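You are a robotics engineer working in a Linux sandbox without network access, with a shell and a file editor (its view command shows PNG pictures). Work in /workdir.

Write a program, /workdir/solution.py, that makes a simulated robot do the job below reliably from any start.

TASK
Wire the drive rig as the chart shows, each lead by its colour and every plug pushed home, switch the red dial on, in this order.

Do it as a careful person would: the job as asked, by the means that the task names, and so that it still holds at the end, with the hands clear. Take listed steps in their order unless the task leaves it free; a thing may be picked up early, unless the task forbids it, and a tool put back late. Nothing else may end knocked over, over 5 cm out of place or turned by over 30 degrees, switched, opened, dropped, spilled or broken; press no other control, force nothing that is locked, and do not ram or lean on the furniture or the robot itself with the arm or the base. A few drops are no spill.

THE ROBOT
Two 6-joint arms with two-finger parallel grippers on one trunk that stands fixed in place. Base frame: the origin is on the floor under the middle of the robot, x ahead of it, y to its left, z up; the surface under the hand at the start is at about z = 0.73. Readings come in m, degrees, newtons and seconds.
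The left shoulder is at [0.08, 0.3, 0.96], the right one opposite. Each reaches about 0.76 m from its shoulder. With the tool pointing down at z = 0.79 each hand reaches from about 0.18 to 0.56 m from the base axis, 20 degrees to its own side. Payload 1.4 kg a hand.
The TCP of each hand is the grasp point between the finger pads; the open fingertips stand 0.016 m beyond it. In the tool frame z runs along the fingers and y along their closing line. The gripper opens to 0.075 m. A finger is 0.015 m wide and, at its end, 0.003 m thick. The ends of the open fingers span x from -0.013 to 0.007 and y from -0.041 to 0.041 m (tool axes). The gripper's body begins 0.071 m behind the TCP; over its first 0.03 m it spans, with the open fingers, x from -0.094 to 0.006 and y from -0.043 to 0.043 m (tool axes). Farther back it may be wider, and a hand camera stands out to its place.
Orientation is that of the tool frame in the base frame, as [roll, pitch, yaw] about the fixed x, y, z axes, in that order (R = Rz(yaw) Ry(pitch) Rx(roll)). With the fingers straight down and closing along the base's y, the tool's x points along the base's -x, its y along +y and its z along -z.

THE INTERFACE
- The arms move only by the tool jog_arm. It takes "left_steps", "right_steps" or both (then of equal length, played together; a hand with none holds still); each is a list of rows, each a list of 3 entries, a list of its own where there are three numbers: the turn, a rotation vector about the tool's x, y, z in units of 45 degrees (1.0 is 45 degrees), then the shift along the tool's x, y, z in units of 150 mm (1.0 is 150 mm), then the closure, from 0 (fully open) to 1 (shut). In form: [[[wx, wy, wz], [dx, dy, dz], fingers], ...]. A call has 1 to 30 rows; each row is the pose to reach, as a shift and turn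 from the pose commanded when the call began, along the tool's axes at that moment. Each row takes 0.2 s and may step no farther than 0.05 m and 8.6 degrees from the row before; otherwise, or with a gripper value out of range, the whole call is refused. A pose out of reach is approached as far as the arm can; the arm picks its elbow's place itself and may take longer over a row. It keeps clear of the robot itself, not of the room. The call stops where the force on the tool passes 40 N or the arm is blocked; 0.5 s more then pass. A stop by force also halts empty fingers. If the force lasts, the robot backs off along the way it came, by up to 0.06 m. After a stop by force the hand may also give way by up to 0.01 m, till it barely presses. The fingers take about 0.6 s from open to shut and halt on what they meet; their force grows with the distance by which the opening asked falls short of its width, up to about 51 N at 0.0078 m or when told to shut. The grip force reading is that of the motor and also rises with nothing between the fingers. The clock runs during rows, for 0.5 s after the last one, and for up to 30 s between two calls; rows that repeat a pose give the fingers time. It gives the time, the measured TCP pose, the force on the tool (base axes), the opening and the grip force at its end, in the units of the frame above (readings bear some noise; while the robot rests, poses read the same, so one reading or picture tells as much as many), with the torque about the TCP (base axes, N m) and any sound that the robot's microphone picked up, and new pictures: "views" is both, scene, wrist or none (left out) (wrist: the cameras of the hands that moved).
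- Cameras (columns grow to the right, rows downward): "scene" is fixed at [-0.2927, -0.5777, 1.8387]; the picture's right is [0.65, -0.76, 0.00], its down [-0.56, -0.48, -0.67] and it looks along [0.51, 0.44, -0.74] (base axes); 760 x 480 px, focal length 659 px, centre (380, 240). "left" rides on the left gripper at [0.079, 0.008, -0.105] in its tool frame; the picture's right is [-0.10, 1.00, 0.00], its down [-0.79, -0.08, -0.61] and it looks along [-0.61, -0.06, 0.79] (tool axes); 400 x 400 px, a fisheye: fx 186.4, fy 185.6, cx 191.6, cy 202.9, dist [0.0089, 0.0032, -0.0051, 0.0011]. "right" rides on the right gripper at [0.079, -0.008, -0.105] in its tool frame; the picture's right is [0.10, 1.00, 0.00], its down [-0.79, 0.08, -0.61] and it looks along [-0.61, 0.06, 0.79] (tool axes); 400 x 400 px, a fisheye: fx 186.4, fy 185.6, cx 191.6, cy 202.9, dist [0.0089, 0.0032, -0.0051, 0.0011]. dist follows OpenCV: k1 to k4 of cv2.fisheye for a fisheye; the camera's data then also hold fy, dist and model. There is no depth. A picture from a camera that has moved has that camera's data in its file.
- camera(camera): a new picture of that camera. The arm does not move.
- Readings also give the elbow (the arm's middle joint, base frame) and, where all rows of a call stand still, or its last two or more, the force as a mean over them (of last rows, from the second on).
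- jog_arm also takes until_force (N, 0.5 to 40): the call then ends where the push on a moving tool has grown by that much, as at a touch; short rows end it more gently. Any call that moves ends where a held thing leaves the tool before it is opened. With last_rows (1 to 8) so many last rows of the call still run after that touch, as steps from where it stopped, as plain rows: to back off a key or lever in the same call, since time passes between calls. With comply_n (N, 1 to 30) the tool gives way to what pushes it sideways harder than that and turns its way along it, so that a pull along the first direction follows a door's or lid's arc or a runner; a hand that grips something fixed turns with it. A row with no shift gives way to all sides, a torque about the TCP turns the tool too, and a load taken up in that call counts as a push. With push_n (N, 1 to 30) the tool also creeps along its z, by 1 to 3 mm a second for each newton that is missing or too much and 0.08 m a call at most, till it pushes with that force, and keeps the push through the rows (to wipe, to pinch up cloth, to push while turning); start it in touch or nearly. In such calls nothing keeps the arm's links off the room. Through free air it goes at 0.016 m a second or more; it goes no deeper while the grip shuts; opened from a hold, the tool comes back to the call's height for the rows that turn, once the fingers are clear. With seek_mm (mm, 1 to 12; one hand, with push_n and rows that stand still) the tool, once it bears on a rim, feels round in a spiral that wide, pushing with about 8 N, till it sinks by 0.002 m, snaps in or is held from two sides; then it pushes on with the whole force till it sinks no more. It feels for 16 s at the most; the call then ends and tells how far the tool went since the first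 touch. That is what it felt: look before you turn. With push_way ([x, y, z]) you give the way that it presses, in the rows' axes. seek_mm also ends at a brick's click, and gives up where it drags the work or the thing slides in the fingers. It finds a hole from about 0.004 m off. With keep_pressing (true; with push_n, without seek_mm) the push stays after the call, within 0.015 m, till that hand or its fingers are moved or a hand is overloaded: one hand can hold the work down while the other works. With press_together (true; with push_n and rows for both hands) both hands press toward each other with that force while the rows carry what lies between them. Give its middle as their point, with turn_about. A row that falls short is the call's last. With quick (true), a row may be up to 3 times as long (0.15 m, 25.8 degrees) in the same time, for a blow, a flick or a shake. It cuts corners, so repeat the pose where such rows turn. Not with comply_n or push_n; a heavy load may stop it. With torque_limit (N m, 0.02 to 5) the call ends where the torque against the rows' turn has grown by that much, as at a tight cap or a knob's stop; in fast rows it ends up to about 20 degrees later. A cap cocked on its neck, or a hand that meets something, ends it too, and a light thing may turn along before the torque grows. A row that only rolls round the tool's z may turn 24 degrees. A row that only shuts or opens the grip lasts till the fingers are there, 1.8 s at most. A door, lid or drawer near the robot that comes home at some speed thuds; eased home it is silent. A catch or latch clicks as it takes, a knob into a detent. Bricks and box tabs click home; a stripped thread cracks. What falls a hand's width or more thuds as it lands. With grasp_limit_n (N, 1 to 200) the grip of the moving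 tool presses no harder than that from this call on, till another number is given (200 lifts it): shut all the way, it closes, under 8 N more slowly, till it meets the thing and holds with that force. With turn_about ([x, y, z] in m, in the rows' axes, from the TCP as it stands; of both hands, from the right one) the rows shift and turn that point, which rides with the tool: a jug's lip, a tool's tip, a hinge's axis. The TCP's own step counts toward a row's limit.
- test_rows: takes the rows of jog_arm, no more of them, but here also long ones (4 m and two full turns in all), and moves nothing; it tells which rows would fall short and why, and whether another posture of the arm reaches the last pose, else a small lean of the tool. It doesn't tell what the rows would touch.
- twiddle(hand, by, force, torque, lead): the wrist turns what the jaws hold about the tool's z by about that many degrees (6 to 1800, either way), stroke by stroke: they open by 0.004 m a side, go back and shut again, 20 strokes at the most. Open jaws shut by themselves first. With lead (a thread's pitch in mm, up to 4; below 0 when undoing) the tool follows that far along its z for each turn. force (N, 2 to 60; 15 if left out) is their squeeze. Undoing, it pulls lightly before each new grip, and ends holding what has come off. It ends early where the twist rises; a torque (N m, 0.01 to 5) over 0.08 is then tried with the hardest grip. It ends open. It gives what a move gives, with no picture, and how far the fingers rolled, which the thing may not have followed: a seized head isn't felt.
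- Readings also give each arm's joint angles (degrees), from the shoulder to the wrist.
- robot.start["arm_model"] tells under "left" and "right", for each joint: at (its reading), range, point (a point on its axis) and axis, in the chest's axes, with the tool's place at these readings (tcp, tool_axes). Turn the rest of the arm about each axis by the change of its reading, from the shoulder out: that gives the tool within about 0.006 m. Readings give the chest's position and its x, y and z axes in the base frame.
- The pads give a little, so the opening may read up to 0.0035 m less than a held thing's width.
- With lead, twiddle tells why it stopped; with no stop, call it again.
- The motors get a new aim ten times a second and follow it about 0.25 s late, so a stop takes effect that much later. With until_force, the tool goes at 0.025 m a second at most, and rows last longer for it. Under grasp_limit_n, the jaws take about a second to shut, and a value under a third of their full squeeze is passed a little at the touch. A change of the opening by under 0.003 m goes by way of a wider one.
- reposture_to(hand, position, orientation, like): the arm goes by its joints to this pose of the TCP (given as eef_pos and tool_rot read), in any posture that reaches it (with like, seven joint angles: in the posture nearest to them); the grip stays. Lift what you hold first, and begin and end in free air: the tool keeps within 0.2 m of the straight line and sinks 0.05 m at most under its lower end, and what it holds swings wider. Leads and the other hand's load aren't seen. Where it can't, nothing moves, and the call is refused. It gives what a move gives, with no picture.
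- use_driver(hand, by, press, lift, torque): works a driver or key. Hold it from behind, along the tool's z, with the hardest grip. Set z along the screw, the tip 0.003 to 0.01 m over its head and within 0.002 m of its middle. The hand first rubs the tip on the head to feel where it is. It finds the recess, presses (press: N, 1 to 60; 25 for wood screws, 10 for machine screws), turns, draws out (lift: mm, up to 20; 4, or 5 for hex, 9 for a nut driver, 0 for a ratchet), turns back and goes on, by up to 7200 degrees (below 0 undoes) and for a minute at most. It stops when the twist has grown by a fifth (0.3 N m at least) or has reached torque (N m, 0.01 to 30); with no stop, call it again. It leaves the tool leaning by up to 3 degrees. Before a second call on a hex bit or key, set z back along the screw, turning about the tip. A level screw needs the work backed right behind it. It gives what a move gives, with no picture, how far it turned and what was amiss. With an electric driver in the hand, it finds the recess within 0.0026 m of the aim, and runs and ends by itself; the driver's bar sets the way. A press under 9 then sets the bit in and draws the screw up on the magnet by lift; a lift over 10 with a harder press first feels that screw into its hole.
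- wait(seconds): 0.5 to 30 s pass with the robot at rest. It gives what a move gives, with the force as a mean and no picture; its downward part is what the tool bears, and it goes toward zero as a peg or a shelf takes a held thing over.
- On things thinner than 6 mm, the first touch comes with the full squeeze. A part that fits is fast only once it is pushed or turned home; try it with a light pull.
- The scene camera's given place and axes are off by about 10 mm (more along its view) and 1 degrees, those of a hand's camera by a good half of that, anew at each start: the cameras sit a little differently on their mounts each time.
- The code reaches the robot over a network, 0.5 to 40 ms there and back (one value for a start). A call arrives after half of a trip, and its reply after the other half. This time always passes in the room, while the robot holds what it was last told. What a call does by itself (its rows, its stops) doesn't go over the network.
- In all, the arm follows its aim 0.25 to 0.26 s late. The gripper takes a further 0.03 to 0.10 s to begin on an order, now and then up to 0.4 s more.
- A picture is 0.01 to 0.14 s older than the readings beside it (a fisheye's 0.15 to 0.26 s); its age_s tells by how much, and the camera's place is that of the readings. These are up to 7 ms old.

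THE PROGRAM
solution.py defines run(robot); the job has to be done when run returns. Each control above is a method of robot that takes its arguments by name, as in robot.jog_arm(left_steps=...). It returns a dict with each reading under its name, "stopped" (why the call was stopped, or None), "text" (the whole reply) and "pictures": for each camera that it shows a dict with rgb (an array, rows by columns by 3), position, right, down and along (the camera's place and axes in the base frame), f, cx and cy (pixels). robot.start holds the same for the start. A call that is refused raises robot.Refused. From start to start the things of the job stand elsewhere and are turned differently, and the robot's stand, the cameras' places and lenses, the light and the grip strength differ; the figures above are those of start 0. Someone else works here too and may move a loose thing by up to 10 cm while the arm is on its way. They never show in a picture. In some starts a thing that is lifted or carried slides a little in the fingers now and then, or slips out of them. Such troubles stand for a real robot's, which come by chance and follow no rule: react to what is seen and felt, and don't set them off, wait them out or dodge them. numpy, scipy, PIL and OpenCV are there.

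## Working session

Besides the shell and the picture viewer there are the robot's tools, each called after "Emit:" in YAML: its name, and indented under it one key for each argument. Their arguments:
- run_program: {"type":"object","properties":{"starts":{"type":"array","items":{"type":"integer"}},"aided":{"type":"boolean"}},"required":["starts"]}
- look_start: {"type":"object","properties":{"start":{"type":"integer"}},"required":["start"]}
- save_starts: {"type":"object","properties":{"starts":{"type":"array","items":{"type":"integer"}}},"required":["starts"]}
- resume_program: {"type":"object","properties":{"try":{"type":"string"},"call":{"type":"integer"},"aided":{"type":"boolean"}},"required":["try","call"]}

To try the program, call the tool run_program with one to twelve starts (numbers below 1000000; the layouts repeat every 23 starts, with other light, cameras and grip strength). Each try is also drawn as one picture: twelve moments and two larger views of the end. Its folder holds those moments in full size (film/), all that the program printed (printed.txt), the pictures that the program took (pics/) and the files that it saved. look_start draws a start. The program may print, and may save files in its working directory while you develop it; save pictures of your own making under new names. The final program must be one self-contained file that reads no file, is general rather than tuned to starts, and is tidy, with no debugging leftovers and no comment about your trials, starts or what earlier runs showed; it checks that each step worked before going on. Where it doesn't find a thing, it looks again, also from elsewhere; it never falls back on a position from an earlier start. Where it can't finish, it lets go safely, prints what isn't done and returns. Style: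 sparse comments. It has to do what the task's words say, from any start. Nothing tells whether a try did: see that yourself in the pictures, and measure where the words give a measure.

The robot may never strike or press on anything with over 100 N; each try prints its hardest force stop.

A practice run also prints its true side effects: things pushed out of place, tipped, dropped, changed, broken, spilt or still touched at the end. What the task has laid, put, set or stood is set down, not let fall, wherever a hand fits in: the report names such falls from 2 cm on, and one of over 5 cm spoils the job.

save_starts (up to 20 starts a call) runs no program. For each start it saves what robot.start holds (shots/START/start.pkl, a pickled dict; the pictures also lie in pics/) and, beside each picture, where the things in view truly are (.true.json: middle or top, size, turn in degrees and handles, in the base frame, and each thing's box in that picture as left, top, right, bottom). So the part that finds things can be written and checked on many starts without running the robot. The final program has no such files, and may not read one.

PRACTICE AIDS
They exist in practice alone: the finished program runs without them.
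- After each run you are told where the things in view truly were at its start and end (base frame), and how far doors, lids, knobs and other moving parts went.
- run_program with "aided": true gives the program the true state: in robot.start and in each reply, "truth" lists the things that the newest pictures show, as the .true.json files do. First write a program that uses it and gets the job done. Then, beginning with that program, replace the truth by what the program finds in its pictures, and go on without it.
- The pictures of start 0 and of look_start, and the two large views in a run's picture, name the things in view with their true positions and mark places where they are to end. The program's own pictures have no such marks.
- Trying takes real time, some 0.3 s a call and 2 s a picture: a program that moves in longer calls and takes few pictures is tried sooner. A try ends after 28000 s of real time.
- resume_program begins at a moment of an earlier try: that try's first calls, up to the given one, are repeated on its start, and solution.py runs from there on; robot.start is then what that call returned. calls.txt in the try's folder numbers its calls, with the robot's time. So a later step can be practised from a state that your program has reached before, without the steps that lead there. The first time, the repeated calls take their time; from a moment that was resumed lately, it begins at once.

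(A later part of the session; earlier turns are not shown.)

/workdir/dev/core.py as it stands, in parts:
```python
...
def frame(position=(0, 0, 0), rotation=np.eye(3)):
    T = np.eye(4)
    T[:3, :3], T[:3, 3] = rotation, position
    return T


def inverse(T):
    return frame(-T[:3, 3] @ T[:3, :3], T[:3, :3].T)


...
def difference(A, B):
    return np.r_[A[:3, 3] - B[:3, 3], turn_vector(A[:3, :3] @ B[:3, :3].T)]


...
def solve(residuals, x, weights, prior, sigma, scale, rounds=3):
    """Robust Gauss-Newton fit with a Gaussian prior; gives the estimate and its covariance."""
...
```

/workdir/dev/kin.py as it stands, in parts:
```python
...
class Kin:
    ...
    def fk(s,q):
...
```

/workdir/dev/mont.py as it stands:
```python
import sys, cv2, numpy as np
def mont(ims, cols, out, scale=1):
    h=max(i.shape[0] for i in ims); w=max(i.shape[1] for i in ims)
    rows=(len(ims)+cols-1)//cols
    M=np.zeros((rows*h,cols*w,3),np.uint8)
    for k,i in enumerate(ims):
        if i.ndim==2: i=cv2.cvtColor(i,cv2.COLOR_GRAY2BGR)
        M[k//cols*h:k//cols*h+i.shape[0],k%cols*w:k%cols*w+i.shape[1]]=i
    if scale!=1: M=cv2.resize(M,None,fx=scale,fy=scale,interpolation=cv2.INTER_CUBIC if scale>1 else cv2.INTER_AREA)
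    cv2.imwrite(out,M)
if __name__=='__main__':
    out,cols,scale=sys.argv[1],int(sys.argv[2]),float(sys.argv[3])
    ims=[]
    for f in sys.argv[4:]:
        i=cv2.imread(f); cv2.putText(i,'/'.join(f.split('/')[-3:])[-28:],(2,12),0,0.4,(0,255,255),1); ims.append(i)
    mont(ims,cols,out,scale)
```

View /workdir/v/a.png

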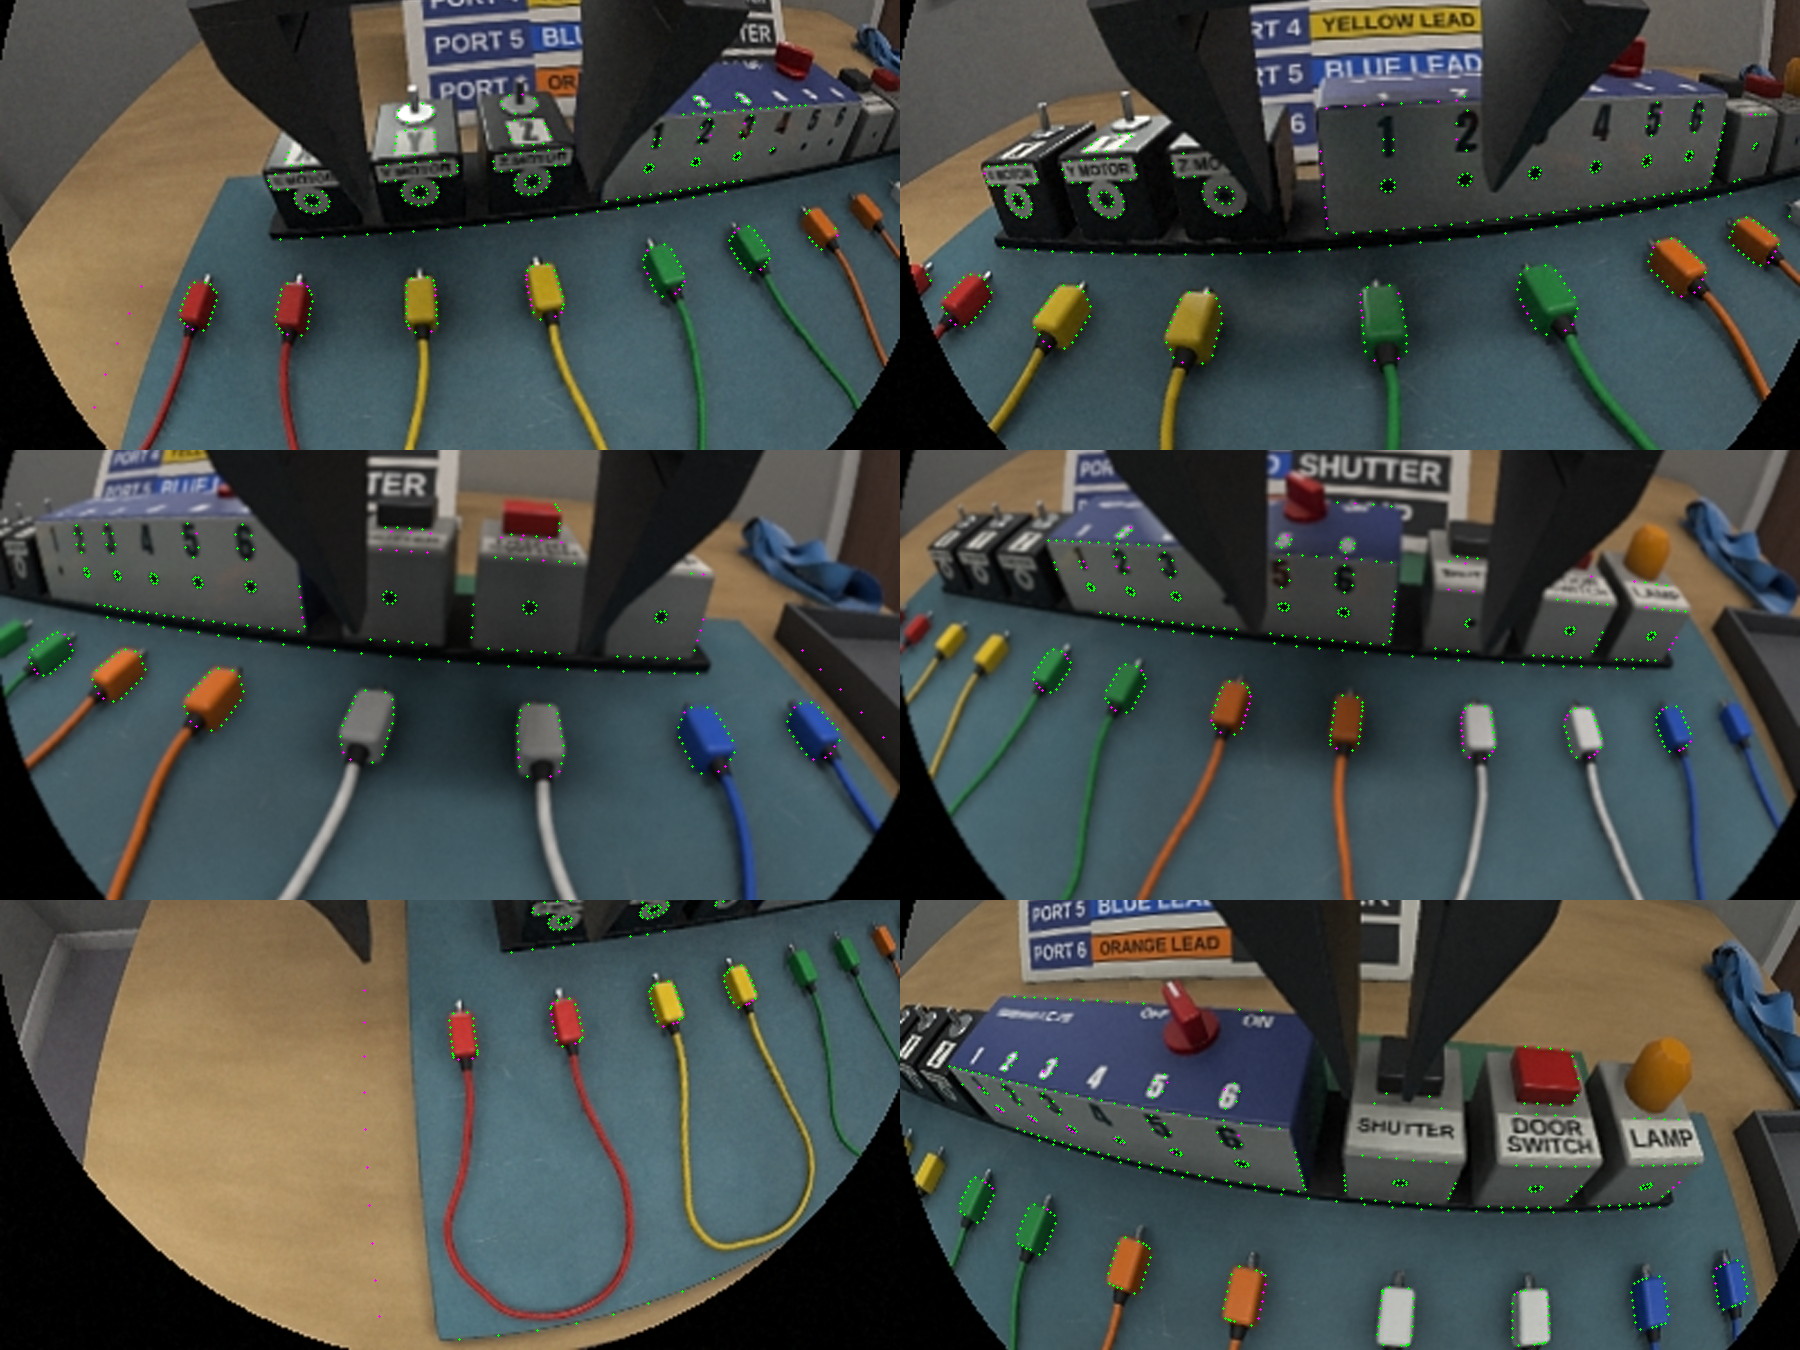

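```bash
cd /workdir; sed -i 's/my=430/my=410/; s/hz=32,/hz=33,/' dev/ba1.py; python3 dev/ba1.py 0.8 | tail -2; cat > dev/kerr.py <<'E'
import sys,pickle; sys.path.insert(0,'/workdir/dev')
from core import *
from kin import Kin
np.set_printoptions(precision=2,suppress=True,linewidth=200)
V=pickle.load(open('dev/ba1.pkl','rb')); FG,MOUNT,NOM=pickle.load(open('dev/fing.pkl','rb'))
for run in ('004_start2','005_start5'):
  s=int(run[9:]); d=pickle.load(open(f'shots/{s}/start.pkl','rb'))
  for h in ('left','right'):
    K=Kin(d['arm_model'][h]); rows=[];rhs=[]
    for v in V:
        if v['run']!=run or v['hand']!=h: continue
        r=v['r']; q=np.radians(np.array(r[h+'_joint angles'])[K.idx])
        p,R,J,P=K.fk(q)
        Tr=v['given']@inverse(NOM[h]); Tt=frame(v['o'],v['Rw'])@v['T']@inverse(MOUNT[(s,h)])
        e=difference(Tt,Tr); dq=np.linalg.solve(J,e)
        if s==5: print(v['i'],h,np.round(Tr[:3,3],2),'fk',np.round((p-r[h+'_eef_pos'])*1e3,1),'err',np.round(e*[1e3,1e3,1e3,57.3,57.3,57.3],1),'dq',np.round(np.degrees(dq),1))
        Jm=np.zeros((6,6)); Jm[:3,:3]=Jm[3:,3:]=R
        tau=np.array([np.hypot(*(P[3]-P[1])[:2]),np.hypot(*(P[4]-P[2])[:2])])
        rows.append(np.hstack([J,Jm,J[:,1:3]*tau])); rhs.append(e)
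    W=np.tile([1/.0005]*3+[1/.004]*3,len(rows)); A=np.vstack(rows);b=np.concatenate(rhs)
    for n in (6,12,14):
        x=np.linalg.solve((A[:,:n].T*W**2)@A[:,:n]+np.diag((np.r_[[.03]*6,[.002]*3,[.01]*3,.03,.03]**-2)[:n]),(A[:,:n].T*W**2)@b)
        print(s,h,n,np.degrees(x[:6]),x[6:]*1000,'res',(b-A[:,:n]@x).reshape(-1,6).std(0)*[1e3,1e3,1e3,57.3,57.3,57.3])
E
python3 dev/kerr.py
```

```text
1.5 21693 0.17486070095801906
{'hz': 33.34, 'hr': 3.06, 'rr': 10.66, 'pp': 36.0, 'd0': 165.01, 'dp': 64.99, 'lw': 22.46, 'l0': 43.49, 'l1': 55.07, 'bz': 9.45, 'cz': 71.24, 'cw': 118.8, 'cd': 66.59, 'tz': 57.93, 'bw': 26.02, 'sq': 11.29, 's0': 3.31, 's1': 28.76, 'dx': 44.08, 'dr': 11.84, 'dz': 60.23, 'g0': 48.03, 'g1': 66.53, 'gw': 4.83, 'ex': 0.83, 'pw': 335.1, 'px': -58.83, 'pl': 13.3, 'ph': 7.16, 'pr': 1.86, 't0': 6.09, 't1': 19.75, 'tw': 3.52, 'bt': 14.29, 'b0': 32.4, 'b1': 71.3, 'b2': 56.26, 'la': 44.0, 'lr': 14.0, 'mx': -244.37, 'my': 398.75, 'bx': -0.23, 'mo': 0.05, 'o1': 1.29, 'o2': -3.06, 'bb': 9.73, 'q0': 3.0, 'q1': 25.87, 'qw': 24.0, 'ri': 4.35, 'bf': 56.35}
2 left 6 [ 0.4   0.33 -0.28 -0.81  2.06  1.51] [] res [0.56 1.26 0.49 0.2  0.23 0.09]
2 left 12 [ 0.3  -0.02  0.01 -0.    1.53  1.39] [ -4.16  -0.94   1.93  -5.48 -15.2   -1.68] res [0.32 0.49 0.46 0.13 0.22 0.08]
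2 left 14 [ 0.29 -0.32 -0.13 -0.02  1.64  1.41] [ -4.03  -1.32   1.82  -3.5  -14.44  -1.29  17.15   9.84] res [0.29 0.48 0.3  0.12 0.24 0.08]
2 right 6 [-0.41  1.68 -1.85  1.73 -0.09 -0.65] [] res [1.08 4.72 1.3  0.41 0.25 0.16]
2 right 12 [-0.59  0.5  -0.32  3.17 -0.71 -0.6 ] [-13.34   1.94   4.92   9.47 -29.1   -3.31] res [0.3  0.74 0.76 0.2  0.23 0.14]
2 right 14 [-0.54  0.08  0.27  3.23 -0.62 -0.57] [-13.14   1.89   5.82   8.48 -27.58  -3.19  13.23 -34.67] res [0.35 0.7  0.79 0.18 0.21 0.15]
0 left [0.53 0.25 0.86] fk [ 0.   0.2 -0.2] err [ 3.5  1.2 -0.2 -0.7 -0.6 -0. ] dq [-0.4  0.2 -0.5 -0.4 -0.6 -0.4]
1 left [0.37 0.25 0.82] fk [ 0.4 -0.1  0.4] err [ 2.1  1.8  0.9 -0.6 -0.3 -0.2] dq [-0.7 -0.2  0.  -0.5 -0.7 -0.8]
2 left [0.44 0.25 0.79] fk [-0.3  0.  -0.4] err [ 2.  -0.4  1.4 -0.5 -0.2 -0.5] dq [-0.2 -0.  -0.3  0.  -0.7 -0.5]
4 left [0.44 0.25 0.79] fk [0.1 0.3 0.1] err [ 2.3  1.1  1.5 -0.5 -0.2 -0.3] dq [-0.5 -0.  -0.3  0.  -0.7 -0.5]
6 left [0.53 0.17 0.86] fk [-0.  -0.2  0.3] err [ 2.7  2.3 -1.  -0.3 -0.5 -0.1] dq [-0.4 -0.2  0.6 -0.9 -0.2 -0.4]
7 left [0.37 0.17 0.82] fk [-0.3  0.1 -0.3] err [ 2.7  2.6  0.5 -0.3 -0.2 -0.1] dq [-0.7  0.  -0.2 -0.2 -0.3 -0.8]
8 left [0.44 0.17 0.79] fk [0.2 0.  0.4] err [ 2.3  0.8  0.9 -0.2 -0.1 -0.5] dq [-0.4  0.  -0.3 -0.1 -0.5 -0.7]
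10 left [0.44 0.17 0.79] fk [-0.  -0.  -0.4] err [ 2.9  2.5  0.8 -0.3 -0.1 -0.3] dq [-0.7  0.1 -0.3 -0.  -0.6 -0.8]
12 left [0.48 0.09 0.86] fk [ 0.1  0.1 -0. ] err [ 3.4  2.  -1.1 -0.1 -0.4 -0.1] dq [-0.3  0.1 -0.  -0.6  0.1 -0.4]
13 left [0.37 0.09 0.82] fk [-0.1 -0.2 -0.1] err [ 3.7  2.2 -0.2 -0.2 -0.  -0.2] dq [-0.6  0.3 -0.4 -0.1 -0.3 -0.8]
14 left [0.44 0.09 0.79] fk [-0.3  0.  -0.7] err [ 2.2  1.4 -0.1 -0.1  0.  -0.5] dq [-0.4  0.1 -0.2 -0.2 -0.4 -0.9]
16 left [0.44 0.09 0.79] fk [-0.2 -0.1 -0.2] err [ 3.2  3.1 -0.  -0.1  0.1 -0.3] dq [-0.7  0.2 -0.3 -0.1 -0.5 -0.9]
18 left [0.48 0.02 0.86] fk [-0.4 -0.3 -0.3] err [ 2.6  2.5 -1.2  0.  -0.4 -0.2] dq [-0.3 -0.2  0.7 -0.8  0.1 -0.5]
19 left [0.37 0.02 0.82] fk [0.5 0.1 0.2] err [ 3.5  3.3 -1.2  0.1 -0.2 -0.3] dq [-0.6  0.1  0.3 -0.7 -0.1 -1. ]
20 left [0.44 0.02 0.79] fk [-0.1  0.1  0.2] err [ 2.4  2.  -1.1  0.1 -0.  -0.6] dq [-0.4  0.2 -0.  -0.4 -0.3 -1. ]
22 left [0.44 0.02 0.79] fk [ 0.2 -0.4  0.4] err [ 3.6  3.8 -1.   0.1 -0.  -0.2] dq [-0.7  0.2  0.  -0.4 -0.3 -0.9]
24 left [ 0.47 -0.04  0.86] fk [ 0.  -0.   0.2] err [ 5.2  2.4 -2.7  0.1 -0.6 -0.2] dq [-0.4 -1.3  3.4 -2.6  0.4 -0.7]
25 left [ 0.36 -0.04  0.82] fk [-0.3  0.1 -0.1] err [ 4.2  3.5 -2.1  0.1 -0.1 -0.2] dq [-0.7  0.2  0.2 -0.4 -0.1 -0.8]
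26 left [ 0.43 -0.04  0.79] fk [-0.1 -0.6  0.4] err [ 2.3  2.6 -2.1  0.3 -0.1 -0.6] dq [-0.4  0.2  0.2 -0.6 -0.1 -1. ]
28 left [ 0.43 -0.04  0.79] fk [ 0.3  0.6 -0.4] err [ 4.2  4.3 -2.3  0.2 -0.1 -0.3] dq [-0.6  0.2  0.2 -0.6 -0.1 -1. ]
30 left [0.29 0.36 0.88] fk [-0.5 -0.2 -0.3] err [ 6.2 -7.   4.7  1.3  0.1  0.3] dq [ 2.4  0.4 -1.6  1.   1.3  2.7]
5 left 6 [-0.48  0.27 -0.31 -0.17 -0.35 -0.66] [] res [1.14 2.44 1.46 0.42 0.22 0.19]
5 left 12 [-0.71  0.96 -0.46  0.52 -0.99 -0.55] [ -4.93  -1.56  -3.6   -0.86 -25.03   2.77] res [0.87 1.7  0.99 0.61 0.29 0.14]
5 left 14 [-0.72  0.8  -1.14  0.36 -0.97 -0.56] [ -4.89  -1.78  -3.42  -1.08 -23.44   3.04   0.71  55.89] res [0.89 1.63 1.02 0.59 0.31 0.14]
31 right [ 0.53 -0.36  0.86] fk [-0.  -0.3 -0.2] err [ 4.2  1.1 -0.8 -1.  -1.4  0.3] dq [ 0.5 -1.   1.9 -2.5  0.8  0.1]
32 right [ 0.37 -0.36  0.82] fk [-0.5  0.5 -0. ] err [ 3.6 -0.3  2.5 -0.8 -1.6  0.2] dq [ 0.4 -0.9  0.8 -1.7  0.5 -0.1]
33 right [ 0.44 -0.36  0.79] fk [-0.4 -0.1 -0.2] err [ 3.1 -1.8  2.9 -0.9 -1.5 -0.1] dq [ 0.1 -0.7  0.8 -1.7  0.6 -0.1]
35 right [ 0.44 -0.36  0.79] fk [-0.1  0.3 -0.3] err [ 3.3  0.2  2.9 -0.9 -1.5  0.1] dq [ 0.4 -0.7  0.8 -1.7  0.6 -0. ]
37 right [ 0.53 -0.28  0.86] fk [ 0.2 -0.2 -0. ] err [ 4.  -1.  -0.4 -0.7 -1.6  0.2] dq [ 0.1 -1.1  1.9 -2.4  0.7 -0.1]
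38 right [ 0.37 -0.28  0.82] fk [0.  0.2 0.3] err [ 4.2  0.4  1.8 -0.6 -1.8 -0. ] dq [ 0.4 -0.8  0.7 -1.7  0.8  0.3]
39 right [ 0.44 -0.28  0.79] fk [-0.3  0.1 -0.4] err [ 3.5  1.1  3.1 -0.6 -1.5  0.2] dq [ 0.4 -0.6  0.6 -1.4  0.7 -0. ]
41 right [ 0.44 -0.28  0.79] fk [-0.4 -0.  -0.3] err [ 3.6  1.   3.3 -0.6 -1.4  0.1] dq [ 0.5 -0.6  0.5 -1.2  0.8 -0. ]
43 right [ 0.48 -0.2   0.86] fk [-0.4  0.1 -0.1] err [ 4.  -0.  -0.2 -0.5 -1.8  0.1] dq [ 0.2 -0.8  1.3 -2.1  0.9  0. ]
44 right [ 0.37 -0.2   0.82] fk [-0.3 -0.5 -0.4] err [ 4.7  0.8  1.8 -0.3 -1.5  0.1] dq [ 0.3 -0.4  0.1 -1.1  0.7  0. ]
45 right [ 0.44 -0.2   0.79] fk [-0.1  0.1 -0.3] err [ 3.4  2.3  2.8 -0.4 -1.5  0.2] dq [ 0.5 -0.5  0.4 -1.2  0.8  0. ]
47 right [ 0.44 -0.2   0.79] fk [ 0.  -0.2 -0.4] err [ 4.4  2.6  3.6 -0.3 -1.6  0.2] dq [ 0.5 -0.5  0.2 -1.2  0.8  0. ]
49 right [ 0.48 -0.12  0.86] fk [0.2 0.  0.3] err [ 3.9  0.5 -0.3 -0.3 -1.9  0.1] dq [ 0.2 -1.   1.6 -2.3  1.   0.1]
50 right [ 0.37 -0.12  0.82] fk [-0.2 -0.6 -0.2] err [ 4.7  1.8  0.3 -0.1 -1.6  0.1] dq [ 0.3 -0.2  0.1 -1.3  0.9  0.1]
51 right [ 0.44 -0.12  0.79] fk [-0.6 -0.3 -0.4] err [ 2.8  3.1  2.7 -0.1 -1.4  0.2] dq [ 0.5 -0.4  0.2 -1.   0.8  0. ]
53 right [ 0.44 -0.12  0.79] fk [0.1 0.1 0.1] err [ 2.7  3.1  2.3 -0.2 -1.4  0.2] dq [ 0.5 -0.3  0.2 -1.1  0.9  0. ]
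55 right [ 0.48 -0.04  0.86] fk [-0.  -0.2 -0. ] err [ 3.4  1.5  0.6 -0.2 -1.7  0. ] dq [ 0.3 -0.6  1.  -1.8  1.1  0.1]
56 right [ 0.37 -0.04  0.82] fk [0.5 0.2 0.4] err [ 4.5  2.2 -0.3 -0.1 -1.5  0.1] dq [ 0.3  0.  -0.  -1.1  1.   0. ]
57 right [ 0.44 -0.04  0.79] fk [-0.1  0.2  0.1] err [ 2.3  3.7  1.7 -0.1 -1.3  0.2] dq [ 0.5 -0.1  0.1 -1.   0.9 -0. ]
59 right [ 0.44 -0.04  0.78] fk [ 0.4 -0.1  0.3] err [ 2.   3.6  1.5 -0.1 -1.4  0.2] dq [ 0.6 -0.1  0.2 -1.1  1.   0. ]
61 right [ 0.3  -0.4   0.88] fk [-0.1  0.1  0. ] err [ 4.6 -1.7 -1.5 -0.5 -1.9  0.4] dq [-0.  -0.7  0.8 -2.1 -0.2 -0.4]
5 right 6 [ 0.34 -0.39  0.46 -1.46  0.72 -0.02] [] res [0.68 1.01 0.95 0.22 0.23 0.14]
5 right 12 [ 0.1   0.16  0.08 -1.21  0.25 -0.18] [ -0.57   0.51  -2.25   6.19 -10.46  -0.92] res [0.5  0.97 0.83 0.14 0.16 0.14]
5 right 14 [ 0.08 -0.27 -0.47 -1.38  0.33 -0.18] [-0.48  0.87 -1.92  5.16 -7.96 -1.31 11.7  50.44] res [0.42 0.94 0.56 0.14 0.21 0.14]
```

```bash
cd /workdir; cat > dev/col.py <<'E'
import sys,pickle; sys.path.insert(0,'/workdir/dev')
from core import *
from mont import mont
ims=[]
def plot(rgb):
    s=cv2.GaussianBlur(rgb.astype(np.float32),(0,0),.7)[10:185].reshape(-1,3); s=s[s.max(1)>45]
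    l=np.log(s+10); a=l[:,0]-l[:,1]; b=l[:,2]-l[:,1]
    im=np.zeros((300,300,3),np.uint8); im[150]=60; im[:,120]=60; im[::35,::5]=50
    im[np.clip(150-b*70,0,299).astype(int),np.clip(120+a*70,0,299).astype(int)]=np.clip(s[:,::-1]/s.max(1)[:,None]*255,0,255)
    return im
for s in range(9):
    d=pickle.load(open(f'shots/{s+7}/start.pkl','rb'))
    for h in('left','right'): ims.append(plot(d['pictures'][h]['rgb']))
mont(ims,6,'v/a.png')
ims=[]
for s in range(23):
    d=pickle.load(open(f'shots/{s}/start.pkl','rb'))
    ims.append(d['pictures']['left']['rgb'][110:230,0:250,::-1]);ims.append(d['pictures']['right']['rgb'][110:230,100:350,::-1])
mont(ims,6,'v/b.png',1.2)
E
python3 dev/col.py
```

```text
(no output)
```

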